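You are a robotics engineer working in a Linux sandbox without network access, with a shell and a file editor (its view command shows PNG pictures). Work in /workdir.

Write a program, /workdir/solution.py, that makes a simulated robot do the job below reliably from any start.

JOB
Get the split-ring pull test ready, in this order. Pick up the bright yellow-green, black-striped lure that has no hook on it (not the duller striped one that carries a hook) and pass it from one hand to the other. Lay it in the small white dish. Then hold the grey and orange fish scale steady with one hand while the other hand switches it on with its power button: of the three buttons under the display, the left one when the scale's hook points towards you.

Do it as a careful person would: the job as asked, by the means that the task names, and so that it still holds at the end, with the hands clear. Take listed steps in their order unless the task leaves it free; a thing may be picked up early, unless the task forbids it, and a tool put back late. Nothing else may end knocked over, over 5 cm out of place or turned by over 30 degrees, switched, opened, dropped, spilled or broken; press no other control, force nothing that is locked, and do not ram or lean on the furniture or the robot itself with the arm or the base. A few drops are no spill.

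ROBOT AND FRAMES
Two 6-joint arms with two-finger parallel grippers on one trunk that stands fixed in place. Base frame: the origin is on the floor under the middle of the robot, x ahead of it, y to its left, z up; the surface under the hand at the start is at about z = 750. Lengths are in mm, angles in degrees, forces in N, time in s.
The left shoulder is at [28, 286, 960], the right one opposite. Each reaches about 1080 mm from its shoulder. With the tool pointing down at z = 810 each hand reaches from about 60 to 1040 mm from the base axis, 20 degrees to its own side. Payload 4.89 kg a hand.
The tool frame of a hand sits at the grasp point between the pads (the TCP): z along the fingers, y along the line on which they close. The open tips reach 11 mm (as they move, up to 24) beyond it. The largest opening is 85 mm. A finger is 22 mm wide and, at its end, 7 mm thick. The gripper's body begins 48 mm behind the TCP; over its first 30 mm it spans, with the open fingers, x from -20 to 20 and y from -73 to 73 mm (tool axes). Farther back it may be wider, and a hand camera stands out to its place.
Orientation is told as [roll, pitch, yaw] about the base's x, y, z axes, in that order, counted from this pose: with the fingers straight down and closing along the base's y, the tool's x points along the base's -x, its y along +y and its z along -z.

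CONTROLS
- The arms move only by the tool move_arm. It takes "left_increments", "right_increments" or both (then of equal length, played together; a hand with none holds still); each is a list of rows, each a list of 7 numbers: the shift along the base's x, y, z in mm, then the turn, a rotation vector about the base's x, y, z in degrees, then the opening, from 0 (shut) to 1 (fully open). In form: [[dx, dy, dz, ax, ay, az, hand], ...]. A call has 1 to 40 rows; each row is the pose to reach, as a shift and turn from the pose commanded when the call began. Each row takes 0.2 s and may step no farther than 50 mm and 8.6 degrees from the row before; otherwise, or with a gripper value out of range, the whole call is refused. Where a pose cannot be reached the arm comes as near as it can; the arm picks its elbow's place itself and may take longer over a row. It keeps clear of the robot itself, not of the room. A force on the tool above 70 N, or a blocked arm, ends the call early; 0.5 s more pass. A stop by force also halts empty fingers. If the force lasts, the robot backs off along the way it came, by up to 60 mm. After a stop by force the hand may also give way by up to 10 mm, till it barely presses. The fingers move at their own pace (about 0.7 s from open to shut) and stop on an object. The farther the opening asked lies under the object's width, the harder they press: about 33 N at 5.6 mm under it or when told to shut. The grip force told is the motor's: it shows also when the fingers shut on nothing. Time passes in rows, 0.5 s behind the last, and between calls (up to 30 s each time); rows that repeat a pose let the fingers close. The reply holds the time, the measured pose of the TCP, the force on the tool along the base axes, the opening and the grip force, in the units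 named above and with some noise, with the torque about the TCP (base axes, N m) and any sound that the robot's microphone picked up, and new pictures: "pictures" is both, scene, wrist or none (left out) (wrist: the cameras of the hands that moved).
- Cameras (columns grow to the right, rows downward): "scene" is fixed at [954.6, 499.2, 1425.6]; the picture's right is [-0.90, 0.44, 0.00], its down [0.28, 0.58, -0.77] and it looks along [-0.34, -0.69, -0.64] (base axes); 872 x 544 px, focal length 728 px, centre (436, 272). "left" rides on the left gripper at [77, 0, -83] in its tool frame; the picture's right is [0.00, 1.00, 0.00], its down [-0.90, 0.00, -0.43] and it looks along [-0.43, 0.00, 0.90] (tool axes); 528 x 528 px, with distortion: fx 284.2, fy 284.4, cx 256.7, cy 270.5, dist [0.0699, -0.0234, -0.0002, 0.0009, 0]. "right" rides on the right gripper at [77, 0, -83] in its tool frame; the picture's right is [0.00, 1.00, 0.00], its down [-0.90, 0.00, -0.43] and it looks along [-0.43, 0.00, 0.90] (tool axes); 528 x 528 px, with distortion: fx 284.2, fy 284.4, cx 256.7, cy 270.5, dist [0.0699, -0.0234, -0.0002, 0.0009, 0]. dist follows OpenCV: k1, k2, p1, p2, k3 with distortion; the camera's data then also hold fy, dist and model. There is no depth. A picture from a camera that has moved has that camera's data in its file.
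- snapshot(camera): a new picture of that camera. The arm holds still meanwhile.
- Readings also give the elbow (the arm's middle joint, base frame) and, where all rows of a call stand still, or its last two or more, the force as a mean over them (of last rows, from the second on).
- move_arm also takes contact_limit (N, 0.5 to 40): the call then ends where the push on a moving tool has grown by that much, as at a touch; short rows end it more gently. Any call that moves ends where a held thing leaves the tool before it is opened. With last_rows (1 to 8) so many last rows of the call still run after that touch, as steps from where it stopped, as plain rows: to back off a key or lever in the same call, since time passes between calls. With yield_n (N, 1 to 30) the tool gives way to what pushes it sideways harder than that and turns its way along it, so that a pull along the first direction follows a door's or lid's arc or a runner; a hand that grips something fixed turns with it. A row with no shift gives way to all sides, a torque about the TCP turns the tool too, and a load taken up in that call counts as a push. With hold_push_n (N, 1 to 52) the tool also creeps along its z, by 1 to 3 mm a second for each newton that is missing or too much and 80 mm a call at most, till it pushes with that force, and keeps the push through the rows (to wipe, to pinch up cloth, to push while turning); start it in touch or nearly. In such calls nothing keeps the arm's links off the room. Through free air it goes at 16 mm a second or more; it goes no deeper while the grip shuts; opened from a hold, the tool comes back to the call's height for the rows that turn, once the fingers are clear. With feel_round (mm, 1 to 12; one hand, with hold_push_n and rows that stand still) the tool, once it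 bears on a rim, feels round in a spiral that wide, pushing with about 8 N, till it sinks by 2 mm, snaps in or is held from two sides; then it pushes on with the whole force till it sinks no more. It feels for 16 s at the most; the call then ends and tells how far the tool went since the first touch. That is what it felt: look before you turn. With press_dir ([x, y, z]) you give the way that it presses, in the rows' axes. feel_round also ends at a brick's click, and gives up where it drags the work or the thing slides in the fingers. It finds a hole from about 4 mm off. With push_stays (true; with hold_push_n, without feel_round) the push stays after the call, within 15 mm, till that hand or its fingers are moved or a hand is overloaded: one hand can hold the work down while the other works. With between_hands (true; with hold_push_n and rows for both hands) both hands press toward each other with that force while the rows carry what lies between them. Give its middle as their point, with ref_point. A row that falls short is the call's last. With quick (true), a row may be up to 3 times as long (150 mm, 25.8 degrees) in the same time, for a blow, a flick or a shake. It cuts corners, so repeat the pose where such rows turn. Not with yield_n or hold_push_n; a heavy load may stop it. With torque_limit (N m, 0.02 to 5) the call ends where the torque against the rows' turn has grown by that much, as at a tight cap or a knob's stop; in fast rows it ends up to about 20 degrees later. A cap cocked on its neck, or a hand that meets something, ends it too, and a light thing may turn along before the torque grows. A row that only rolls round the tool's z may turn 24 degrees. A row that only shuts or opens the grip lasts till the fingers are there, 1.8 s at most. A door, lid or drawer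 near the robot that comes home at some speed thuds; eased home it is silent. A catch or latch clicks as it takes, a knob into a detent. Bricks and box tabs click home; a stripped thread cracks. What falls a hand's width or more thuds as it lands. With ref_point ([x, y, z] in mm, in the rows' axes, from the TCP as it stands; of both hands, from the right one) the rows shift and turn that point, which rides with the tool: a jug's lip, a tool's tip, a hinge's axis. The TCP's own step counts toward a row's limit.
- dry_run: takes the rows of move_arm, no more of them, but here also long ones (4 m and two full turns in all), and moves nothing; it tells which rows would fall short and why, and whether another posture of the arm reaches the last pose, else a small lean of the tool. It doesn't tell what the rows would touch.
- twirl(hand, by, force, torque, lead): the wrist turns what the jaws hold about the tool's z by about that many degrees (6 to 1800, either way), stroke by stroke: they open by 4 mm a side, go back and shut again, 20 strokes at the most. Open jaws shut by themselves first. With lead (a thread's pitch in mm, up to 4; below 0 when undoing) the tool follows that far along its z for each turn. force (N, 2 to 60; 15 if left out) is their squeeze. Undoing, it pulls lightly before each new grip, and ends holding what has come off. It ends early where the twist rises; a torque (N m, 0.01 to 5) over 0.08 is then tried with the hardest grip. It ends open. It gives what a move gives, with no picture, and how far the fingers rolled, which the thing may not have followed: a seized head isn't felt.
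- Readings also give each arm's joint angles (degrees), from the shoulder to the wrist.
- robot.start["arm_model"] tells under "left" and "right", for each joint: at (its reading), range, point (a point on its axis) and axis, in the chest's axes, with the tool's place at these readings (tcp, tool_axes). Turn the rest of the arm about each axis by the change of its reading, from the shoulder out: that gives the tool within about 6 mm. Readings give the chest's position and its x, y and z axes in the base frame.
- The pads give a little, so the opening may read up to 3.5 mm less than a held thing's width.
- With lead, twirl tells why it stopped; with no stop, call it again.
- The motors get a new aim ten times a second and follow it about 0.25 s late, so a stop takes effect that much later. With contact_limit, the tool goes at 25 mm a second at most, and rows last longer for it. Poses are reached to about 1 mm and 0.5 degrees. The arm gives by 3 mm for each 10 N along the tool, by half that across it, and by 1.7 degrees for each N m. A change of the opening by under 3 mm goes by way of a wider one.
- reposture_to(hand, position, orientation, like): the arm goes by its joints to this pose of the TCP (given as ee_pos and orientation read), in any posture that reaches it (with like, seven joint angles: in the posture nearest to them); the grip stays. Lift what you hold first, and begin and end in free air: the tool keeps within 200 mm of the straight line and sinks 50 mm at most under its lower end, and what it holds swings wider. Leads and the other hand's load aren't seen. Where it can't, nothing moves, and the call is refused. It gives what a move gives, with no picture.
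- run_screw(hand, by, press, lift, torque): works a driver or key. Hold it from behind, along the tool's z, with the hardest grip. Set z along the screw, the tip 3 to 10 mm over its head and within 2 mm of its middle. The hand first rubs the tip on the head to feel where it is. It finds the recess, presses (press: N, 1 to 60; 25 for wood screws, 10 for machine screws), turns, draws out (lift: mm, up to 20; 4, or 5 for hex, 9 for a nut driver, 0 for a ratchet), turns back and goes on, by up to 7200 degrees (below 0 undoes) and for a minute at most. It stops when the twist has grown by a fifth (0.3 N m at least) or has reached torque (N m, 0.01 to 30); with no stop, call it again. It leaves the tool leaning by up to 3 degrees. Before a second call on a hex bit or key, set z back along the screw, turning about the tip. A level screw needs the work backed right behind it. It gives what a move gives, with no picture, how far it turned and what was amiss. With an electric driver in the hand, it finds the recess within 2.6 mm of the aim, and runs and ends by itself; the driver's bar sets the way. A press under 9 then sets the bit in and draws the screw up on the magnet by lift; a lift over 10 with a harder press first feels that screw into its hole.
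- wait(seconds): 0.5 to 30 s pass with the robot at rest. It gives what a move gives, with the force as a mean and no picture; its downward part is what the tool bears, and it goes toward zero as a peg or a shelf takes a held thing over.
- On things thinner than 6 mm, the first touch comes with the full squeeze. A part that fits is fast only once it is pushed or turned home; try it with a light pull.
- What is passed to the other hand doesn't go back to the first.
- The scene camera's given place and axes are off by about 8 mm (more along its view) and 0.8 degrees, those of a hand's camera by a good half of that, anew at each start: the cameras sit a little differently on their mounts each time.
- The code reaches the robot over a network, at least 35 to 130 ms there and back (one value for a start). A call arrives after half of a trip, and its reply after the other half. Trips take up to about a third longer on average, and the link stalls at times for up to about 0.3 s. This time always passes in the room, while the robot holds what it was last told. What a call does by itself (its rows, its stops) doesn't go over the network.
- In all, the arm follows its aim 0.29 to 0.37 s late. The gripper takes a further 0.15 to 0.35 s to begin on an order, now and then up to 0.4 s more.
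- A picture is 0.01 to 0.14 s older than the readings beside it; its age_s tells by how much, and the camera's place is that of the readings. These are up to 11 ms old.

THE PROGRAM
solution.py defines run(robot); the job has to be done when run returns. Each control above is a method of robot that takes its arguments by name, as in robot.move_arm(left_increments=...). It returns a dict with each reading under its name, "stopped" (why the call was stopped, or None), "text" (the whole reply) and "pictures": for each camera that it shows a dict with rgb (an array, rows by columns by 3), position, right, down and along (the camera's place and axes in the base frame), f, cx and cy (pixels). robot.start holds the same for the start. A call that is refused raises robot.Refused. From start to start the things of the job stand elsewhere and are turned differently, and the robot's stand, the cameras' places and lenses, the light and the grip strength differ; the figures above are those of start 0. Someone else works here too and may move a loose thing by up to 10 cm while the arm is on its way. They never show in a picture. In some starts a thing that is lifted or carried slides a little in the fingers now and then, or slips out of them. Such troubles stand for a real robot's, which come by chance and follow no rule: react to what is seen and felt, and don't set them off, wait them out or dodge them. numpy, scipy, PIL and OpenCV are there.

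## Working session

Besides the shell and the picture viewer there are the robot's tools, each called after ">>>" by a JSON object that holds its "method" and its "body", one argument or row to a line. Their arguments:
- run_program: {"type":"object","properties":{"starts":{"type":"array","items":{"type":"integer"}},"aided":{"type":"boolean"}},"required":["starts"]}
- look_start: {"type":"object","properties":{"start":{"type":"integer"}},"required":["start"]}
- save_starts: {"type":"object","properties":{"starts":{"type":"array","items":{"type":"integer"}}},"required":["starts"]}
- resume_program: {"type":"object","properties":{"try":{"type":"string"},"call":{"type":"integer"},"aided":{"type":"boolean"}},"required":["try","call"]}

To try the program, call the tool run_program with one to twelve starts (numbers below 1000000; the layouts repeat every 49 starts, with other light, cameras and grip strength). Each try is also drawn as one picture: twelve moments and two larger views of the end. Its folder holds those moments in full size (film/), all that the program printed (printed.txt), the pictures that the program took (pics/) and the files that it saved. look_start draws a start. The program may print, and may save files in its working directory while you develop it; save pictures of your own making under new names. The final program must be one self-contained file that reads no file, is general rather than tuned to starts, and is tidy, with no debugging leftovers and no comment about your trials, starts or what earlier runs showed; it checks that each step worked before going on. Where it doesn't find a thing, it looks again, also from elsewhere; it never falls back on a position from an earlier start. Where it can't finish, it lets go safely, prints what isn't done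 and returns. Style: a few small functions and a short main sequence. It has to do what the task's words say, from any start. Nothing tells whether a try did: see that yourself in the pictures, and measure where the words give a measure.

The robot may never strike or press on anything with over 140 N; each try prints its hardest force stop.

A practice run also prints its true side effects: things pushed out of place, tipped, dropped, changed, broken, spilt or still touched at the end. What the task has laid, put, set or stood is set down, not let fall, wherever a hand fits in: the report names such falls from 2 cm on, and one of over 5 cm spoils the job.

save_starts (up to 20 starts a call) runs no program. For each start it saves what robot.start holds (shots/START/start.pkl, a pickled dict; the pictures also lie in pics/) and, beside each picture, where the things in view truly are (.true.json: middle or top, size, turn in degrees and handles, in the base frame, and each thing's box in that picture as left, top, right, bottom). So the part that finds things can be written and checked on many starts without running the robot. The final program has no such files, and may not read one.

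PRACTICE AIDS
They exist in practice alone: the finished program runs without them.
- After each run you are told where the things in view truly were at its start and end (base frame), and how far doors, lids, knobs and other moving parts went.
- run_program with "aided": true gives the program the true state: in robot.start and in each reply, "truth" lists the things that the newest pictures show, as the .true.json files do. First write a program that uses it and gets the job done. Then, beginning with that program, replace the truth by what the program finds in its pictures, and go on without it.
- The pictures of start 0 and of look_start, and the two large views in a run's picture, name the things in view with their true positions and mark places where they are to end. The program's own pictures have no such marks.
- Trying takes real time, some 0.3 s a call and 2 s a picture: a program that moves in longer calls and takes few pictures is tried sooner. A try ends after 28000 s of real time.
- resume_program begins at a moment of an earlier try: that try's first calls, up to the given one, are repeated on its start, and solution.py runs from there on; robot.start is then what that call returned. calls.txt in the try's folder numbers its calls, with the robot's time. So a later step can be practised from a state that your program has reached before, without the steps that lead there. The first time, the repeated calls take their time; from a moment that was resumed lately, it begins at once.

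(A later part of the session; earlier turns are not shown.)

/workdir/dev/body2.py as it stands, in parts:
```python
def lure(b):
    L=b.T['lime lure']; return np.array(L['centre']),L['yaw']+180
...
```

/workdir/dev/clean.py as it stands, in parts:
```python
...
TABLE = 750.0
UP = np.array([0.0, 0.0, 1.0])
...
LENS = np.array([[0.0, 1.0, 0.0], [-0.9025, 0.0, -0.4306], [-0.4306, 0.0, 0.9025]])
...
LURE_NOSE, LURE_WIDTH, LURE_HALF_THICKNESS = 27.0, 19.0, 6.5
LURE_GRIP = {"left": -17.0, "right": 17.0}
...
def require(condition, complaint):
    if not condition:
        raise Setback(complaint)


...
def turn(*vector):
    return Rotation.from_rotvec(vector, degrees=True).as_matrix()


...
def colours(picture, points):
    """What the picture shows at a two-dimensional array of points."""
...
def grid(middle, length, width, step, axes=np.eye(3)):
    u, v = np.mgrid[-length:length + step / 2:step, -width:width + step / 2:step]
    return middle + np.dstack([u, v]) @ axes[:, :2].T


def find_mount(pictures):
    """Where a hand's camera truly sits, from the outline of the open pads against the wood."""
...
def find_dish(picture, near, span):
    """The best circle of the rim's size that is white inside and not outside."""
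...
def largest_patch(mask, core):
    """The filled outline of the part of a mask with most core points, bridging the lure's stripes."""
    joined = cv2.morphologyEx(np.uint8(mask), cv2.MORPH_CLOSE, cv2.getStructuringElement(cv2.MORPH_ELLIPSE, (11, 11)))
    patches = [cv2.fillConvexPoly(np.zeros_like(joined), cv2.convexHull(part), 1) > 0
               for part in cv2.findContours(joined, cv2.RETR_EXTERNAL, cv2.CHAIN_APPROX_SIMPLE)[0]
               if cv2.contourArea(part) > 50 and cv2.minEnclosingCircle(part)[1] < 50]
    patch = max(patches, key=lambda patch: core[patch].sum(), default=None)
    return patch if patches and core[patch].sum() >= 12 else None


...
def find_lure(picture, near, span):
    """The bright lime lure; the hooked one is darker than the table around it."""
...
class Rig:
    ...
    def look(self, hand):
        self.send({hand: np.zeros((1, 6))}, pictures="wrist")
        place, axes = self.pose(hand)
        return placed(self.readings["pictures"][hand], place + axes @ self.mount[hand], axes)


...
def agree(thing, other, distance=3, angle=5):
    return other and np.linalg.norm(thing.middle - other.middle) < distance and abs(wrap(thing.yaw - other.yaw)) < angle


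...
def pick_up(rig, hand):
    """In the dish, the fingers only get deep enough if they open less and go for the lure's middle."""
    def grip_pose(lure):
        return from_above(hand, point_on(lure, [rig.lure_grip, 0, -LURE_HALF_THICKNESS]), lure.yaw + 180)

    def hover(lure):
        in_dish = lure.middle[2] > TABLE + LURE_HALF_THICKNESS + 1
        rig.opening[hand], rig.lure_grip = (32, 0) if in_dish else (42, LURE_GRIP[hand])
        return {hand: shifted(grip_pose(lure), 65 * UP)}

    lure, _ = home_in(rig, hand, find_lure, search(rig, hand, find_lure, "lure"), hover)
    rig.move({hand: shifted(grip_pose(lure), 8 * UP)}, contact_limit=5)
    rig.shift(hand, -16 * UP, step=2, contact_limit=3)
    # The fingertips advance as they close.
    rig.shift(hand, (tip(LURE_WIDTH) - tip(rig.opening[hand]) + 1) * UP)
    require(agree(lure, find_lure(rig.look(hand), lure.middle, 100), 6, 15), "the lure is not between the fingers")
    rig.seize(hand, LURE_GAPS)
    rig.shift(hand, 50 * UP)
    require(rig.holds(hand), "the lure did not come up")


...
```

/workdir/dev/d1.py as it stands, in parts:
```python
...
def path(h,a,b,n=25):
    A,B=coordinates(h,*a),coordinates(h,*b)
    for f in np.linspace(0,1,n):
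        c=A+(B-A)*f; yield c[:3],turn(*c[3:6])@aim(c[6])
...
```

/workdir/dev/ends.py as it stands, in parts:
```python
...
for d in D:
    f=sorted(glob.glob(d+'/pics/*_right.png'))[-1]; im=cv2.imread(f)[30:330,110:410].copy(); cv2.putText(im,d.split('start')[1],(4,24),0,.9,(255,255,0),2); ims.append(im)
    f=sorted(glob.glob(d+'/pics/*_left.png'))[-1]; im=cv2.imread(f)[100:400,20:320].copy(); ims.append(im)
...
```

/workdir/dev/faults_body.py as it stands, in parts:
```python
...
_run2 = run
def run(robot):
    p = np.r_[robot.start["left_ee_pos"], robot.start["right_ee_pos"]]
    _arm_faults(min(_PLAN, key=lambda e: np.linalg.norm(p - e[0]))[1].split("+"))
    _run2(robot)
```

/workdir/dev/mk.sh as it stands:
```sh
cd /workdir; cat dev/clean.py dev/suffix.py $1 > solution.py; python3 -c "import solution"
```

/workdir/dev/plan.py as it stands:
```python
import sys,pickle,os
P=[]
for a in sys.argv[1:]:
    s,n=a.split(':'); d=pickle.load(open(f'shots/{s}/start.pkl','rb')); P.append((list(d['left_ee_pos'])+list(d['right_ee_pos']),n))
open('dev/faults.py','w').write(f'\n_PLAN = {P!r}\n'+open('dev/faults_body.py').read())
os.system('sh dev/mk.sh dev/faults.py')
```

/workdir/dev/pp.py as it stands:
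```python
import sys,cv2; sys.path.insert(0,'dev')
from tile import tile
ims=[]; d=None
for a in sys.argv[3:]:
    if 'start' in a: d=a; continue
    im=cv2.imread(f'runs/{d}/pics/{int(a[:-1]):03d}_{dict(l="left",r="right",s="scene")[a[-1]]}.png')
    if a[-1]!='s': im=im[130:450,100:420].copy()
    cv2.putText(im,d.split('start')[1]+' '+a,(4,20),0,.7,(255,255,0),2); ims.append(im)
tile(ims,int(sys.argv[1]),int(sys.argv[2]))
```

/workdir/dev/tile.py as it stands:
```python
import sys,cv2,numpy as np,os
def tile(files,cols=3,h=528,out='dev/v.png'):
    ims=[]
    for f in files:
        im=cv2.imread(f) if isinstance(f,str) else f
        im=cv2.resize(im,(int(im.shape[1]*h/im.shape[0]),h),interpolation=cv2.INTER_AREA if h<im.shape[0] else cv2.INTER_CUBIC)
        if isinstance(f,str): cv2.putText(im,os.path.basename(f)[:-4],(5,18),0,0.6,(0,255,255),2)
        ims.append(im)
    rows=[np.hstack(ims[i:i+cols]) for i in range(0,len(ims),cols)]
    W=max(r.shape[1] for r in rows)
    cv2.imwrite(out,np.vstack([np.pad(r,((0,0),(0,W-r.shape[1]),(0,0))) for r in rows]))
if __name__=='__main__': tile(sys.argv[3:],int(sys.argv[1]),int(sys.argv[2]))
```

>>> {"method": "run_program", "body": {
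  "starts": [1,12,3,20,24]
}}

```text
start 1: the program ran to its end; ended at 159 s after 93 calls; force stops 0; side effects: lure lime was dropped, not set down; picture: runs/016_start1/film.png
truly, at the start (base frame, mm): lime lure middle [570.0, 137.0, 756.0], turned 154.0 degrees; trinket dish middle [612.0, -113.0, 762.0], turned -73.0 degrees; fish scale middle [955.0, -85.0, 764.0], turned -91.0 degrees; scale power button middle [948.0, -68.0, 780.0], slid to -0.0 (shut 0.0, open 2.0); treble hook middle [900.0, 146.0, 757.0], turned 170.0 degrees; treble hook middle [908.0, 96.0, 757.0], turned 175.0 degrees; shad lure middle [934.0, 131.0, 757.0], turned -99.0 degrees; charging cord middle [910.0, 465.0, 755.0]; scale hook middle [831.0, -83.0, 757.0], turned to -0.1 degrees (shut -100.0, open 100.0); earphone lead middle [992.0, 326.0, 751.0]; scale ring middle [857.0, -84.0, 764.0], turned to 15.1 degrees (shut -100.0, open 100.0); load stem middle [868.0, -84.0, 764.0], slid to -0.0 (shut -1.0, open 6.0); perch lure middle [1021.0, 216.0, 757.0], turned -81.0 degrees; lamp shade middle [1064.0, 399.0, 999.0], turned to -0.0 degrees (shut -35.0, open 50.0); small link pack middle [967.0, 65.0, 754.0], turned -77.0 degrees; left earbud cord middle [1006.0, 379.0, 753.0]
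truly, at the end (base frame, mm): lime lure middle [603.0, -115.0, 772.0], turned -3.0 degrees; trinket dish middle [612.0, -113.0, 762.0], turned -73.0 degrees; fish scale middle [955.0, -85.0, 764.0], turned -91.0 degrees; scale power button middle [948.0, -68.0, 780.0], slid to -0.0 (shut 0.0, open 2.0); charging cord middle [910.0, 465.0, 755.0]; laptop charger middle [575.0, 740.0, 800.0], turned -90.0 degrees; earphone lead middle [992.0, 326.0, 751.0]; earbud middle [985.0, 437.0, 756.0], turned 125.0 degrees; shad lure middle [934.0, 131.0, 757.0], turned -99.0 degrees; scale hook middle [831.0, -83.0, 757.0], turned to -0.1 degrees (shut -100.0, open 100.0); left earbud cord middle [1006.0, 379.0, 753.0]
truly, parts that move: scale power button slides from 0 (shut) to 2 (open) mm: -0 at the start, -0 to -0 on the way, -0 at the end; scale hook turns from -100 (shut) to 100 (open) degrees: -0.1 at the start, -0.1 to -0.1 on the way, -0.1 at the end; scale ring turns from -100 (shut) to 100 (open) degrees: 15.1 at the start, 15.1 to 15.1 on the way, 15.1 at the end; load stem slides from -1 (shut) to 6 (open) mm: -0 at the start, -0 to -0 on the way, -0 at the end; lamp shade turns from -35 (shut) to 50 (open) degrees: -0 at the start, -0 to -0 on the way, -0 at the end; battery lid turns from 0 (shut) to 120 (open) degrees: -0 at the start, -0 to -0 on the way, -0 at the end; scale zero button slides from 0 (shut) to 2 (open) mm: -0 at the start, -0 to -0 on the way, -0 at the end; link pack lid turns from 0 (shut) to 170 (open) degrees: -0 at the start, -0 to -0 on the way, -0 at the end
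FAULT overdish
lay_in_dish: slip
lay_in_dish: the lure is not between the fingers
lay_in_dish: the lure is not between the fingers
lay_in_dish: the lure is not between the fingers
lay_in_dish: the lure is not between the fingers
lay_in_dish: the lure is not between the fingers
Not done: lay in dish, switch on scale, check dish

start 12: the program ran to its end; ended at 204 s after 103 calls; force stops 0; side effects: none; picture: runs/016_start12/film.png
truly, at the start (base frame, mm): lime lure middle [558.0, 26.0, 756.0], turned -135.0 degrees; trinket dish middle [740.0, -80.0, 762.0], turned 113.0 degrees; fish scale middle [976.0, 1.0, 764.0], turned -94.0 degrees; scale power button middle [970.0, 19.0, 780.0], slid to -0.0 (shut 0.0, open 2.0); treble hook middle [900.0, 196.0, 757.0], turned 170.0 degrees; treble hook middle [908.0, 146.0, 757.0], turned 175.0 degrees; shad lure middle [934.0, 181.0, 757.0], turned -99.0 degrees; scale hook middle [852.0, 9.0, 757.0], turned to -0.1 degrees (shut -100.0, open 100.0); battery lid middle [921.0, 4.0, 778.0], turned to -0.0 degrees (shut 0.0, open 120.0); small link pack middle [967.0, 115.0, 754.0], turned -77.0 degrees; link pack lid middle [1003.0, 120.0, 760.0], turned to -0.0 degrees (shut 0.0, open 170.0); scale zero button middle [969.0, 2.0, 780.0], slid to -0.0 (shut 0.0, open 2.0); perch lure middle [1021.0, 266.0, 757.0], turned -81.0 degrees; treble hook middle [1029.0, 200.0, 758.0], turned -88.0 degrees; scale unit button middle [968.0, -16.0, 780.0], slid to -0.0 (shut 0.0, open 2.0); earphone lead middle [992.0, 376.0, 751.0]
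truly, at the end (base frame, mm): lime lure middle [738.0, -79.0, 768.0], turned 0.0 degrees; trinket dish middle [739.0, -81.0, 762.0], turned 114.0 degrees; fish scale middle [976.0, 2.0, 764.0], turned -93.0 degrees; scale power button middle [970.0, 19.0, 780.0], slid to -0.0 (shut 0.0, open 2.0); treble hook middle [900.0, 196.0, 757.0], turned 170.0 degrees; charging cord middle [910.0, 515.0, 755.0]; treble hook middle [908.0, 146.0, 757.0], turned 175.0 degrees; shad lure middle [934.0, 181.0, 757.0], turned -99.0 degrees; earphone lead middle [992.0, 376.0, 751.0]; earbud middle [985.0, 487.0, 756.0], turned 125.0 degrees; left earbud cord middle [1006.0, 429.0, 753.0]
truly, parts that move: scale power button slides from 0 (shut) to 2 (open) mm: -0 at the start, -0 to 1.2 on the way, -0 at the end; scale hook turns from -100 (shut) to 100 (open) degrees: -0.1 at the start, -2.6 to -0.1 on the way, -0.4 at the end; battery lid turns from 0 (shut) to 120 (open) degrees: -0 at the start, -0 to -0 on the way, -0 at the end; link pack lid turns from 0 (shut) to 170 (open) degrees: -0 at the start, -0 to -0 on the way, -0 at the end; scale zero button slides from 0 (shut) to 2 (open) mm: -0 at the start, -0 to -0 on the way, -0 at the end; scale unit button slides from 0 (shut) to 2 (open) mm: -0 at the start, -0 to -0 on the way, -0 at the end; scroll wheel turns from 0 (shut) to 360 (open) degrees: 0 at the start, 0 to 0 on the way, 0 at the end; load stem slides from -1 (shut) to 6 (open) mm: -0 at the start, -0 to -0 on the way, 0 at the end
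FAULT indish
pass_lure: slip
pass_lure: the lure is not seen in the left hand
Done.

start 3: the program ran to its end; ended at 158 s after 83 calls; force stops 0; side effects: none; picture: runs/016_start3/film.png
truly, at the start (base frame, mm): lime lure middle [680.0, 80.0, 756.0], turned 6.0 degrees; trinket dish middle [705.0, -304.0, 762.0], turned -167.0 degrees; fish scale middle [935.0, 34.0, 764.0], turned -103.0 degrees; scale power button middle [932.0, 52.0, 780.0], slid to -0.0 (shut 0.0, open 2.0); scale hook middle [814.0, 62.0, 757.0], turned to -0.1 degrees (shut -100.0, open 100.0); scale ring middle [840.0, 56.0, 764.0], turned to 15.1 degrees (shut -100.0, open 100.0); load stem middle [850.0, 53.0, 764.0], slid to -0.0 (shut -1.0, open 6.0); treble hook middle [900.0, 246.0, 757.0], turned 170.0 degrees; battery lid middle [882.0, 46.0, 778.0], turned to -0.0 degrees (shut 0.0, open 120.0); treble hook middle [908.0, 196.0, 757.0], turned 175.0 degrees
truly, at the end (base frame, mm): lime lure middle [647.0, -305.0, 768.0], turned 1.0 degrees; trinket dish middle [647.0, -307.0, 762.0], turned -169.0 degrees; fish scale middle [935.0, 33.0, 764.0], turned -103.0 degrees; scale power button middle [933.0, 52.0, 780.0], slid to -0.0 (shut 0.0, open 2.0); scale hook middle [814.0, 62.0, 757.0], turned to -0.5 degrees (shut -100.0, open 100.0); scale ring middle [840.0, 55.0, 764.0], turned to 15.1 degrees (shut -100.0, open 100.0); load stem middle [850.0, 53.0, 764.0], slid to -0.0 (shut -1.0, open 6.0); battery lid catch middle [864.0, 35.0, 778.0], turned to -0.0 degrees (shut 0.0, open 30.0); battery lid middle [882.0, 46.0, 778.0], turned to -0.0 degrees (shut 0.0, open 120.0)
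truly, parts that move: scale power button slides from 0 (shut) to 2 (open) mm: -0 at the start, -0 to 1.4 on the way, -0 at the end; scale hook turns from -100 (shut) to 100 (open) degrees: -0.1 at the start, -0.5 to -0.1 on the way, -0.5 at the end; scale ring turns from -100 (shut) to 100 (open) degrees: 15.1 at the start, 15.1 to 15.1 on the way, 15.1 at the end; load stem slides from -1 (shut) to 6 (open) mm: -0 at the start, -0 to -0 on the way, -0 at the end; battery lid turns from 0 (shut) to 120 (open) degrees: -0 at the start, -0 to -0 on the way, -0 at the end; battery lid catch turns from 0 (shut) to 30 (open) degrees: -0 at the start, -0 to -0 on the way, -0 at the end; scale zero button slides from 0 (shut) to 2 (open) mm: -0 at the start, -0 to -0 on the way, -0 at the end; scale unit button slides from 0 (shut) to 2 (open) mm: -0 at the start, -0 to -0 on the way, -0 at the end
FAULT rim
lay_in_dish: slip
Done.

start 20: the program ran to its end; ended at 191 s after 108 calls; force stops 0; side effects: none; picture: runs/016_start20/film.png
truly, at the start (base frame, mm): lime lure middle [696.0, 141.0, 756.0], turned 107.0 degrees; trinket dish middle [650.0, -184.0, 762.0], turned 169.0 degrees; fish scale middle [905.0, 15.0, 764.0], turned -91.0 degrees; scale power button middle [899.0, 32.0, 780.0], slid to -0.0 (shut 0.0, open 2.0); scale hook middle [781.0, 17.0, 757.0], turned to -0.1 degrees (shut -100.0, open 100.0); scale ring middle [807.0, 16.0, 764.0], turned to 15.1 degrees (shut -100.0, open 100.0); load stem middle [818.0, 16.0, 764.0], slid to -0.0 (shut -1.0, open 6.0); treble hook middle [858.0, 196.0, 757.0], turned 175.0 degrees; treble hook middle [850.0, 246.0, 757.0], turned 170.0 degrees; battery lid middle [850.0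, 15.0, 778.0], turned to -0.0 degrees (shut 0.0, open 120.0); shad lure middle [884.0, 231.0, 757.0], turned -99.0 degrees
truly, at the end (base frame, mm): lime lure middle [654.0, -163.0, 768.0], turned -3.0 degrees; trinket dish middle [654.0, -165.0, 762.0], turned 170.0 degrees; fish scale middle [905.0, 15.0, 764.0], turned -91.0 degrees; scale power button middle [899.0, 32.0, 780.0], slid to -0.0 (shut 0.0, open 2.0); treble hook middle [850.0, 246.0, 757.0], turned 170.0 degrees; treble hook middle [858.0, 196.0, 757.0], turned 175.0 degrees; shad lure middle [884.0, 231.0, 757.0], turned -99.0 degrees; charging cord middle [860.0, 565.0, 755.0]; earphone lead middle [942.0, 426.0, 751.0]; perch lure middle [971.0, 316.0, 757.0], turned -81.0 degrees; small link pack middle [917.0, 165.0, 754.0], turned -77.0 degrees; scale hook middle [781.0, 17.0, 757.0], turned to 1.0 degrees (shut -100.0, open 100.0); left earbud cord middle [956.0, 479.0, 753.0]; earbud middle [935.0, 537.0, 756.0], turned 125.0 degrees; pliers middle [992.0, -502.0, 758.0], turned -82.0 degrees; scale ring middle [808.0, 16.0, 764.0], turned to 15.1 degrees (shut -100.0, open 100.0)
truly, parts that move: scale power button slides from 0 (shut) to 2 (open) mm: -0 at the start, -0 to 1.5 on the way, -0 at the end; scale hook turns from -100 (shut) to 100 (open) degrees: -0.1 at the start, -0.1 to 1 on the way, 1 at the end; scale ring turns from -100 (shut) to 100 (open) degrees: 15.1 at the start, 15.1 to 15.1 on the way, 15.1 at the end; load stem slides from -1 (shut) to 6 (open) mm: -0 at the start, -0 to -0 on the way, -0 at the end; battery lid turns from 0 (shut) to 120 (open) degrees: -0 at the start, -0 to -0 on the way, -0 at the end; scale zero button slides from 0 (shut) to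 2 (open) mm: -0 at the start, -0 to -0 on the way, -0 at the end; scale unit button slides from 0 (shut) to 2 (open) mm: -0 at the start, -0 to -0 on the way, -0 at the end; link pack lid turns from 0 (shut) to 170 (open) degrees: -0 at the start, -0 to -0 on the way, -0 at the end
FAULT beside
lay_in_dish: slip
lay_in_dish: stopped in row 2 (right hand): the force on the tool changed by as much as was asked; the commanded pose now lies on the row's line, as far along as the tool got
lay_in_dish: the right hand got no hold
Done.

start 24: the program ran to its end; ended at 164 s after 85 calls; force stops 0; side effects: none; picture: runs/016_start24/film.png
truly, at the start (base frame, mm): lime lure middle [740.0, 97.0, 756.0], turned -35.0 degrees; trinket dish middle [753.0, -252.0, 762.0], turned -133.0 degrees; fish scale middle [937.0, 48.0, 764.0], turned -95.0 degrees; scale power button middle [932.0, 66.0, 780.0], slid to -0.0 (shut 0.0, open 2.0); treble hook middle [900.0, 246.0, 757.0], turned 170.0 degrees; shad lure middle [934.0, 231.0, 757.0], turned -99.0 degrees; charging cord middle [910.0, 565.0, 755.0]; scale hook middle [813.0, 59.0, 757.0], turned to -0.1 degrees (shut -100.0, open 100.0); scale ring middle [840.0, 56.0, 764.0], turned to 15.1 degrees (shut -100.0, open 100.0); earphone lead middle [992.0, 426.0, 751.0]; load stem middle [850.0, 55.0, 764.0], slid to -0.0 (shut -1.0, open 6.0); battery lid middle [882.0, 52.0, 778.0], turned to -0.0 degrees (shut 0.0, open 120.0); battery lid catch middle [867.0, 39.0, 778.0], turned to -0.0 degrees (shut 0.0, open 30.0); perch lure middle [1021.0, 316.0, 757.0], turned -81.0 degrees; lamp shade middle [1064.0, 499.0, 999.0], turned to -0.0 degrees (shut -35.0, open 50.0); small link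 pack middle [967.0, 165.0, 754.0], turned -77.0 degrees
truly, at the end (base frame, mm): lime lure middle [795.0, -319.0, 768.0], turned 0.0 degrees; trinket dish middle [794.0, -319.0, 762.0], turned -138.0 degrees; fish scale middle [937.0, 50.0, 764.0], turned -95.0 degrees; scale power button middle [932.0, 67.0, 780.0], slid to -0.0 (shut 0.0, open 2.0); shad lure middle [934.0, 231.0, 757.0], turned -99.0 degrees; scale hook middle [813.0, 59.0, 757.0], turned to 2.2 degrees (shut -100.0, open 100.0); scale ring middle [840.0, 58.0, 764.0], turned to 15.1 degrees (shut -100.0, open 100.0); charging cord middle [910.0, 565.0, 755.0]; load stem middle [851.0, 57.0, 764.0], slid to -0.0 (shut -1.0, open 6.0); battery lid catch middle [867.0, 41.0, 778.0], turned to -0.0 degrees (shut 0.0, open 30.0); earphone lead middle [992.0, 426.0, 751.0]; battery lid middle [883.0, 54.0, 778.0], turned to -0.0 degrees (shut 0.0, open 120.0)
truly, parts that move: scale power button slides from 0 (shut) to 2 (open) mm: -0 at the start, -0 to 1.4 on the way, -0 at the end; scale hook turns from -100 (shut) to 100 (open) degrees: -0.1 at the start, -0.1 to 2.4 on the way, 2.2 at the end; scale ring turns from -100 (shut) to 100 (open) degrees: 15.1 at the start, 15.1 to 15.1 on the way, 15.1 at the end; load stem slides from -1 (shut) to 6 (open) mm: -0 at the start, -0 to -0 on the way, -0 at the end; battery lid turns from 0 (shut) to 120 (open) degrees: -0 at the start, -0 to -0 on the way, -0 at the end; battery lid catch turns from 0 (shut) to 30 (open) degrees: -0 at the start, -0 to -0 on the way, -0 at the end; lamp shade turns from -35 (shut) to 50 (open) degrees: -0 at the start, -0 to -0 on the way, -0 at the end; scale zero button slides from 0 (shut) to 2 (open) mm: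 -0 at the start, -0 to -0 on the way, -0 at the end
FAULT front
lay_in_dish: slip
Done.
```

```bash
cd /workdir; cat > dev/lg.sh <<'E'
sed -n "$2p" runs/$1/log.txt | sed -E 's/STOP stopped in row/STOP/; s/\((left|right) hand\): the force on the tool changed by as much as was asked//; s/; the commanded pose now lies.*got//; s/(pick|home|put|move|search_)>//g; s/lay_in_dish>|pass_lure>|switch_on_scale>//' | cut -c1-130
E
sh dev/lg.sh 016_start1 33,44; echo; sh dev/lg.sh 016_start3 27,48; for s in 1 3 24; do ls runs/016_start$s/pics/*.png | xargs -n1 basename | sed 's/.png//; s/_right/r/; s/_left/l/; s/_scene/s/' | tr '\n' ' '; echo; done
```

```text
33 t=None withdraw
34 t=66.0 move | l [600, 350, 930] g50.3 F[-1, 0, 0]
35 t=69.6 pick_up>home_in>move | r [625, -118, 851] g31.9 F[-1, 0, 0]
36 t=71.4 pick_up>home_in>look | r [624, -117, 851] g31.9 F[-1, -1, 0]
37 t=72.3 pick_up>home_in>move | r [608, -115, 852] g31.9 F[0, 0, 0]
38 t=73.3 pick_up>home_in>look | r [608, -115, 852] g31.9 F[-1, 0, 1]
39 t=76.3 pick_up>move | r [606, -114, 796] g31.9 F[0, 0, 0]
40 t=78.9 pick_up>shift | r [608, -114, 781] g31.9 F[0, 1, 1] STOP 9 
41 t=79.8 pick_up>shift | r [608, -114, 783] g31.9 F[0, 0, 0]
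42 t=80.7 pick_up>look | r [608, -114, 783] g31.9 F[0, 0, -1]
43 t=81.9 withdraw | l [599, 351, 990] g50.3 F[0, 1, 0] | r [608, -114, 843] g31.9 F[0, 0, 0]
44 t=84.3 withdraw | l [601, 350, 929] g50.3 F[-1, -1, -1] | r [600, -421, 930] g31.9 F[0, 0, 0]

27 t=54.0 drop>grip | r [687, -242, 841] g45.6 F[0, 0, 0]
28 t=56.2 drop>grip | r [687, -242, 841] g0.0 F[1, 0, 0]
29 t=57.4 withdraw | l [604, 352, 990] g50.7 F[-1, 0, 0] | r [687, -243, 901] g0.0 F[0, -1, -1]
30 t=59.2 withdraw | l [599, 349, 931] g50.7 F[-1, -1, 0] | r [602, -418, 930] g0.0 F[0, 0, 0]
31 t=None withdraw
32 t=60.4 move | l [600, 351, 930] g50.7 F[-1, 0, 1]
33 t=63.2 pick_up>home_in>move | r [690, -217, 838] g41.9 F[0, 0, 0]
34 t=64.2 pick_up>home_in>look | r [690, -217, 838] g41.9 F[0, 0, 0]
35 t=65.3 pick_up>home_in>move | r [696, -216, 840] g41.9 F[0, 0, 0]
36 t=66.3 pick_up>home_in>look | r [696, -216, 840] g41.9 F[1, 0, 1]
37 t=69.5 pick_up>move | r [696, -216, 784] g41.9 F[-1, 0, 0]
38 t=71.8 pick_up>shift | r [696, -216, 772] g41.9 F[0, -1, 1] STOP 9 
39 t=72.8 pick_up>shift | r [696, -216, 775] g41.9 F[1, 0, -1]
40 t=73.8 pick_up>look | r [696, -216, 775] g41.9 F[0, 0, 0]
41 t=76.1 pick_up>seize>grip | r [696, -216, 775] g19.0 F[0, 0, 1]
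42 t=77.3 pick_up>shift | r [695, -216, 825] g19.0 F[0, -1, 0]
43 t=79.3 home_in>move | r [684, -301, 860] g19.0 F[0, 0, 1]
44 t=80.2 home_in>look | r [684, -301, 860] g19.0 F[0, 1, 0]
45 t=81.5 home_in>move | r [632, -307, 861] g19.0 F[0, 0, -1]
46 t=82.5 home_in>look | r [632, -307, 861] g19.0 F[1, 0, 0]
47 t=85.0 put_down | r [631, -307, 821] g19.0 F[0, 1, 0]
48 t=89.3 put_down | r [631, -305, 791] g19.0 F[0, 0, 1] STOP 19 
000l 000r 000s 002l 003r 007l 009l 014l 020l 021r 032r 034r 043s 046r 049r 054r 058s 061r 064r 069r 073s 076r 079r 084r 087s 090r 092r 097r 101s 104r 106r 111r 115s 
000l 000r 000s 002l 003r 006l 012l 017l 018r 029r 032r 041s 044r 047r 052r 057r 059r 064r 070r 073l 075l 078l 083l 089l 098s 100r 102r 106s 
000l 000r 000s 002l 003r 007l 010l 015l 020l 022r 033r 035r 044s 047r 050r 055r 060r 062r 066r 073r 076l 078l 081l 086l 092l 101s 103r 105r 109s 
```

```bash
cd /workdir; python3 dev/pp.py 6 250 016_start1 49r 54r 69r 016_start3 47r 52r 57r 016_start24 35r 50r 55r 60r 016_start20 $(ls runs/016_start20/pics/*_right.png | xargs -n1 basename | sed 's/_right.png/r/' | sed -n '7p;10p' | tr '\n' ' ')
```

```text
(no output)
```

View /workdir/dev/v.png

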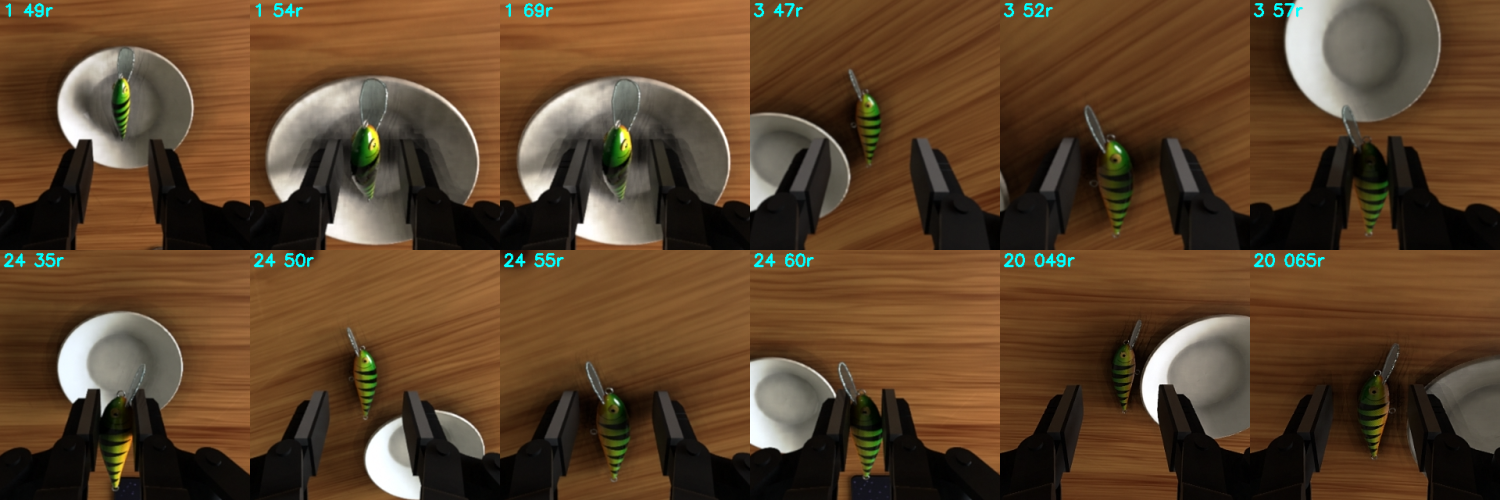

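```bash
cd /workdir; cat > dev/pics.py <<'E'
import sys,json,glob,cv2,numpy as np; sys.path.insert(0,'dev')
import clean; from clean import *
np.set_printoptions(precision=1,suppress=True,linewidth=200)
_M={}
def raw(f):
    j=json.load(open(f[:-4]+'.json')); p={k:(np.array(v) if isinstance(v,list) else v) for k,v in j.items()}
    p['rgb']=cv2.imread(f)[:,:,::-1].copy(); return p
def load(f):
    p=raw(f); d=f.rsplit('/',1)[0]; h=f[:-4].split('_')[-1]
    if h=='scene': return p
    if (d,h) not in _M: _M[d,h]=find_mount([raw(g) for g in sorted(glob.glob(f'{d}/*_{h}.png'))[:2]])
    A=np.array([p['right'],p['down'],p['along']]); axes=(np.linalg.inv(LENS)@A).T
    return p
E
cat runs/016_start1/pics/054_right.json | cut -c1-600; python3 - <<'E'
import sys; sys.path.insert(0,'dev')
from pics import *
for d,ns in (('016_start3',(32,44,47,52,57)),('016_start24',(35,47,50,55,60))):
    for n in ns:
        p=raw(f'runs/{d}/pics/{n:03d}_right.png'); t=find_dish(p,np.array([720,-280,0]),200); print(d,n,t and t.middle, p['position'])
for n in (49,54,69):
    p=raw(f'runs/016_start1/pics/{n:03d}_right.png'); t=find_dish(p,np.array([610,-110,0]),100); print(n,t,find_lure(p,np.array([610,-110,0]),100))
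E
```

```text
{"position": [530.7, -107.2, 866.4], "right": [0.0685, 0.9977, -0.001], "down": [0.8997, -0.0613, 0.4321], "along": [0.431, -0.0305, -0.9018], "f": 284.2, "cx": 256.7, "cy": 270.5, "fy": 284.4, "dist": [0.0699, -0.0234, -0.0002, 0.0009, 0], "model": "radial", "age_s": 0.021}
016_start3 32 [ 700. -304.  774.] [ 610.9 -303.5  943.8]
016_start3 44 [ 702. -308.  774.] [ 623.1 -176.9  921.3]
016_start3 47 [ 700. -308.  774.] [ 629.6 -175.6  923.3]
016_start3 52 None [ 629.7 -175.3  858.7]
016_start3 57 [ 642. -308.  774.] [ 606.8 -300.6  943.4]
016_start24 35 [ 754. -258.  774.] [ 660.1 -254.6  943.7]
016_start24 47 [ 752. -260.  774.] [ 579.5 -234.5  922.5]
016_start24 50 [ 752. -260.  774.] [ 577.6 -246.3  922.4]
016_start24 55 None [ 577.8 -245.7  858.4]
016_start24 60 [ 796. -324.  774.] [ 660.7 -238.5  944.8]
49 Thing(middle=array([ 612., -112.,  774.]), yaw=0.0) Thing(middle=array([ 610.8, -114.4,  769. ]), yaw=np.float64(176.10799570617388))
54 Thing(middle=array([ 612., -112.,  774.]), yaw=0.0) Thing(middle=array([ 584.7, -112.5,  769. ]), yaw=np.float64(-10.806646847212756))
69 Thing(middle=array([ 612., -112.,  774.]), yaw=0.0) Thing(middle=array([ 584.5, -112.7,  769. ]), yaw=np.float64(-9.414576581117865))
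```

```bash
cd /workdir; python3 - <<'E'
s=open('dev/clean.py').read()
def rep(a,b):
    global s
    assert s.count(a)==1,(s.count(a),a); s=s.replace(a,b)
rep('''bridging the lure's stripes."""
    joined = cv2.morphologyEx(np.uint8(mask), cv2.MORPH_CLOSE, cv2.getStructuringElement(cv2.MORPH_ELLIPSE, (11, 11)))
    patches = [cv2.fillConvexPoly(np.zeros_like(joined), cv2.convexHull(part), 1) > 0
               for part in cv2.findContours(joined, cv2.RETR_EXTERNAL, cv2.CHAIN_APPROX_SIMPLE)[0]
               if cv2.contourArea(part) > 50 and cv2.minEnclosingCircle(part)[1] < 50]
    patch = max(patches, key=lambda patch: core[patch].sum(), default=None)
    return patch if patches and core[patch].sum() >= 12 else None
''','''bridging stripes and glare."""
    mask = cv2.morphologyEx(np.uint8(mask), cv2.MORPH_OPEN, np.ones((2, 2)))
    count, labels = cv2.connectedComponents(cv2.dilate(mask, cv2.getStructuringElement(cv2.MORPH_ELLIPSE, (BR, BR))))
    hulls = [cv2.convexHull(cv2.findNonZero(mask * (labels == label))) for label in range(1, count)]
    patches = [cv2.fillConvexPoly(np.zeros_like(mask), hull, 1) > 0 for hull in hulls
               if cv2.contourArea(hull) > 50 and cv2.minEnclosingCircle(hull)[1] < 50]
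    patch = max(patches, key=lambda patch: core[patch].sum(), default=None)
    return patch if patches and core[patch].sum() >= 12 else None
''')
s=s.replace("    mask = cv2.morphologyEx(np.uint8(mask), cv2.MORPH_OPEN, np.ones((2, 2)))\n","    mask = cv2.morphologyEx(np.uint8(mask), cv2.MORPH_OPEN, np.ones((3, 3)))\n")
open('dev/try2.py','w').write(s+'\nBR=17\n')
E
cat > dev/d2.py <<'E'
import sys,re; sys.path.insert(0,'dev')
from pics import *
import try2, time
n=0; D=[]
for d in sorted(glob.glob('runs/01[01236]_*')):
    for f in sorted(glob.glob(d+'/pics/*t.png'))[4:]:
        p=raw(f)
        if p['along'][2]>-0.75: continue
        near=p['position']+p['along']*(760-p['position'][2])/p['along'][2]
        a,b=clean.find_lure(p,near,130),try2.find_lure(p,near,130)
        if a or b:
            n+=1
            if not(a and b and agree(a,b,3,6)): print(f[5:],a and (a.middle,round(a.yaw)),b and (b.middle,round(b.yaw)))
            else: D.append((b.middle-a.middle)@turn(0,0,a.yaw))
print(n,np.mean(D,0),np.std(D,0))
E
timeout 570 python3 dev/d2.py
```

```text
010_start0/pics/032_right.png (array([ 572. , -232.5,  769. ]), -6) (array([ 609.1, -233.8,  769. ]), -180)
010_start21/pics/032_right.png (array([816.7, -55.3, 769. ]), -129) (array([818.6, -57.5, 769. ]), -139)
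010_start7/pics/032_right.png (array([ 773.3, -112.1,  769. ]), 101) (array([783.6, -76.4, 769. ]), -135)
010_start7/pics/034_right.png (array([ 775.7, -100.6,  769. ]), 101) (array([ 771.4, -101.2,  769. ]), 90)
011_start101/pics/031_right.png (array([ 724.2, -303.5,  769. ]), -29) (array([ 761.9, -317. ,  769. ]), 169)
011_start102/pics/032_right.png (array([787.8, -73.8, 769. ]), 138) (array([760.8, -50.7, 769. ]), -40)
011_start103/pics/032_right.png (array([ 656.2, -273.4,  756.5]), -25) (array([ 654.2, -273. ,  756.5]), -17)
011_start103/pics/034_right.png (array([ 641.8, -281.6,  756.5]), -13) (array([ 641.8, -279.1,  756.5]), -21)
011_start105/pics/034_right.png (array([755.2, -86.6, 769. ]), 24) (array([782.3, -74.1, 769. ]), -156)
011_start106/pics/031_right.png (array([715.8, -95. , 756.5]), 5) (array([677.2, -87.6, 769. ]), -162)
011_start106/pics/033_right.png (array([673.8, -85.7, 769. ]), -167) (array([633.7, -91.9, 769. ]), 5)
011_start106/pics/037_right.png (array([620. , -85.9, 769. ]), -174) (array([631.5, -84.3, 769. ]), 6)
011_start107/pics/030_right.png (array([ 614.4, -278.8,  769. ]), 175) (array([ 571.3, -269.7,  769. ]), -19)
011_start110/pics/033_right.png (array([ 789.6, -101.8,  769. ]), 100) (array([800.1, -95.4, 769. ]), 140)
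011_start111/pics/031_right.png (array([789.1, -76.6, 769. ]), -104) (array([768.7, -88.5, 769. ]), -20)
011_start112/pics/031_right.png (array([755.1, -81.2, 769. ]), 150) (array([741.5, -55.6, 769. ]), -90)
011_start112/pics/034_right.png (array([748. , -66.3, 769. ]), -104) (array([758.8, -74.1, 769. ]), -150)
011_start112/pics/038_right.png (array([742.1, -85.3, 756.5]), 3) (array([719.2, -88.6, 756.5]), -179)
012_start198/pics/033_right.png (array([ 751.7, -199. ,  769. ]), -5) (array([ 753.6, -195.9,  769. ]), -16)
012_start211/pics/031_right.png (array([ 840.6, -392.9,  769. ]), 110) (array([ 843.3, -392.3,  769. ]), 117)
012_start211/pics/037_right.png (array([ 823.7, -371.9,  769. ]), 177) (array([ 799., -372.,  769.]), -179)
012_start228/pics/032_right.png (array([818.7,  25.1, 769. ]), 109) (array([798.4,  49.8, 769. ]), -32)
012_start228/pics/034_right.png (array([814.2,  20. , 769. ]), 96) (array([825.4,  23.1, 769. ]), 136)
012_start240/pics/032_right.png (array([795.3,  43.2, 756.5]), -6) (array([801.7,  36.1, 756.5]), -15)
013_start1/pics/083_right.png (array([ 607.2, -109.1,  769. ]), -151) (array([ 609.1, -113.2,  769. ]), -164)
013_start12/pics/101_right.png (array([763. , -68.8, 769. ]), -17) (array([796.6, -78.1, 769. ]), 167)
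013_start19/pics/062_right.png (array([ 759.7, -338.6,  756.5]), -28) (array([ 757.1, -333.8,  756.5]), -17)
013_start8/pics/014_left.png (array([762.2, 326.2, 756.5]), 23) (array([765.2, 326.6, 756.5]), -159)
013_start8/pics/046_right.png (array([ 650.6, -107.5,  769. ]), 101) (array([639.9, -82.5, 769. ]), -57)
013_start9/pics/046_right.png (array([ 580. , -284.6,  769. ]), 177) (array([ 579.5, -279. ,  769. ]), -166)
016_start1/pics/034_right.png (array([ 634.4, -101.5,  769. ]), -29) (array([ 633.6, -102.8,  769. ]), -23)
016_start1/pics/069_right.png (array([ 584.7, -112.6,  769. ]), -11) (array([ 584.7, -109.9,  769. ]), -18)
016_start1/pics/084_right.png (array([ 586.6, -113.2,  769. ]), -8) (array([ 585.1, -110.4,  769. ]), -17)
016_start1/pics/111_right.png (array([ 612.5, -116.2,  769. ]), 176) (array([ 584.7, -111.1,  769. ]), -15)
016_start12/pics/040_left.png (array([743.2, -69.9, 769. ]), 43) (array([740.6, -72.2, 769. ]), 43)
016_start20/pics/087_right.png (array([ 700.1, -187.6,  769. ]), 161) (array([ 751.7, -187.5,  756.5]), -2)
016_start20/pics/089_right.png (array([ 698.5, -167.6,  769. ]), 161) (array([ 700.6, -164. ,  769. ]), 172)
016_start24/pics/035_right.png (array([ 797.6, -240.6,  769. ]), -104) (array([ 776.6, -252.4,  769. ]), -21)
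016_start24/pics/066_right.png (array([ 822.8, -325.5,  769. ]), -178) (array([ 802.9, -326.3,  769. ]), -177)
016_start3/pics/057_right.png (array([ 798. , -296. ,  756.5]), 4) (array([ 798.4, -300.8,  756.5]), 5)
417 [-0.4 -0.1  0. ] [0.5 0.4 0. ]
```

```bash
cd /workdir; cat > dev/d3.py <<'E'
import sys; sys.path.insert(0,'dev')
from pics import *
from tile import tile
ims=[];ms=[];m2=[]
for f,near in (('016_start1/pics/054_right',(610,-110)),('016_start1/pics/049_right',(610,-110)),('016_start1/pics/111_right',(610,-110)),('016_start12/pics/040_left',(740,-80)),('013_start12/pics/096_right',(740,-80)),('013_start1/pics/072_right',(610,-110)),('011_start103/pics/045_right',(540,-280)),('013_start1/pics/096_right',(610,-110))):
    p=raw(f'runs/{f}.png'); dish=find_dish(p,np.r_[near,0],80)
    points=grid(dish.middle-5*UP,55,55,1); rgb=colours(p,points); inside=np.linalg.norm(points-dish.middle,axis=2)<47
    m=inside&(rgb[...,:2].max(2)>1.8*rgb[...,2]+12)
    ims.append(np.uint8(np.clip(rgb*1.5,0,255))[:,:,::-1].copy()); ms.append(np.dstack([np.uint8(m)*255]*3))
    s=(rgb[...,:2].max(2)-1.5*rgb[...,2]); m2.append(np.dstack([np.uint8(np.clip(s*8,0,255)*inside)]*3))
tile(ims+ms+m2,8,170)
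E
python3 dev/d3.py
```

```text
(no output)
```

View /workdir/dev/v.png

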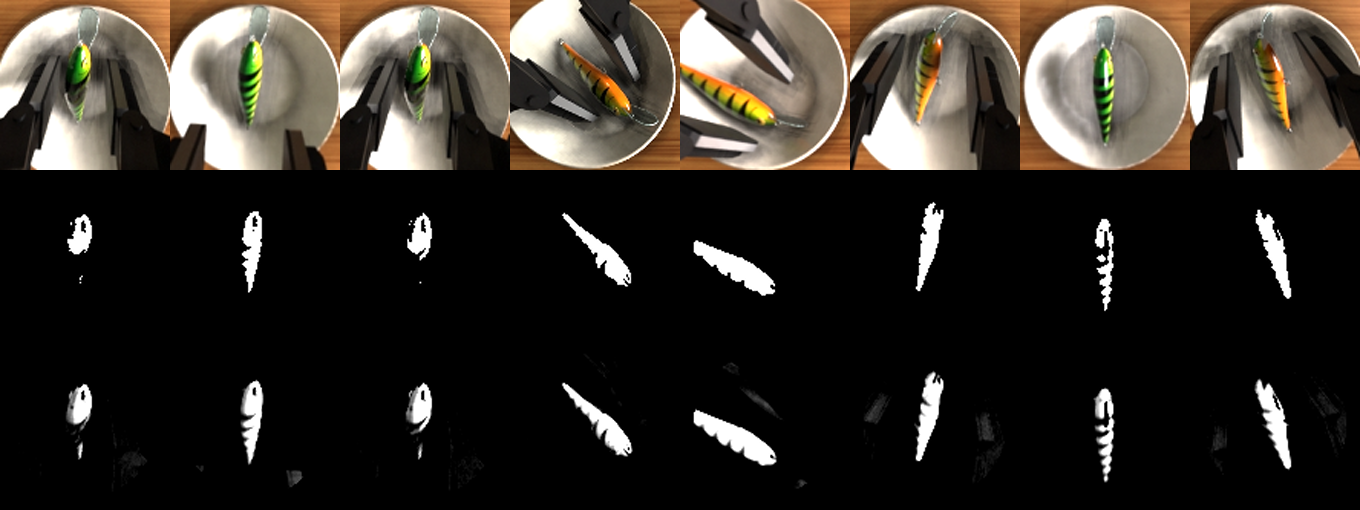

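```bash
cd /workdir; python3 - <<'E'
s=open('dev/clean.py').read()
def rep(a,b):
    global s
    assert s.count(a)==1,(s.count(a),a); s=s.replace(a,b)
rep('''    def hover(lure):
        in_dish = lure.middle[2] > TABLE + LURE_HALF_THICKNESS + 1
        rig.opening[hand], rig.lure_grip = (32, 0) if in_dish else (42, LURE_GRIP[hand])
''','''    def on_table(lure):
        return lure.middle[2] < TABLE + LURE_HALF_THICKNESS + 1

    def hover(lure):
        rig.opening[hand], rig.lure_grip = (42, LURE_GRIP[hand]) if on_table(lure) else (32, 0)
''')
rep('''    require(agree(lure, find_lure(rig.look(hand), lure.middle, 100), 6, 15), "the lure is not between the fingers")
''','''    if on_table(lure):
        require(agree(lure, find_lure(rig.look(hand), lure.middle, 100), 6, 15), "the lure is not between the fingers")
''')
open('dev/clean.py','w').write(s)
s=open('dev/faults_body.py').read()
rep('''    _run2(robot)
''','''    _run2(robot)
    for _ in range(6): robot.wait(seconds=30)
    robot.snapshot(camera="scene")
''')
open('dev/faults_body.py','w').write(s)
E
python3 dev/plan.py 1:overdish 5:overdish 13:after+overdish 31:meet+overdish
```

```text
(no output)
```

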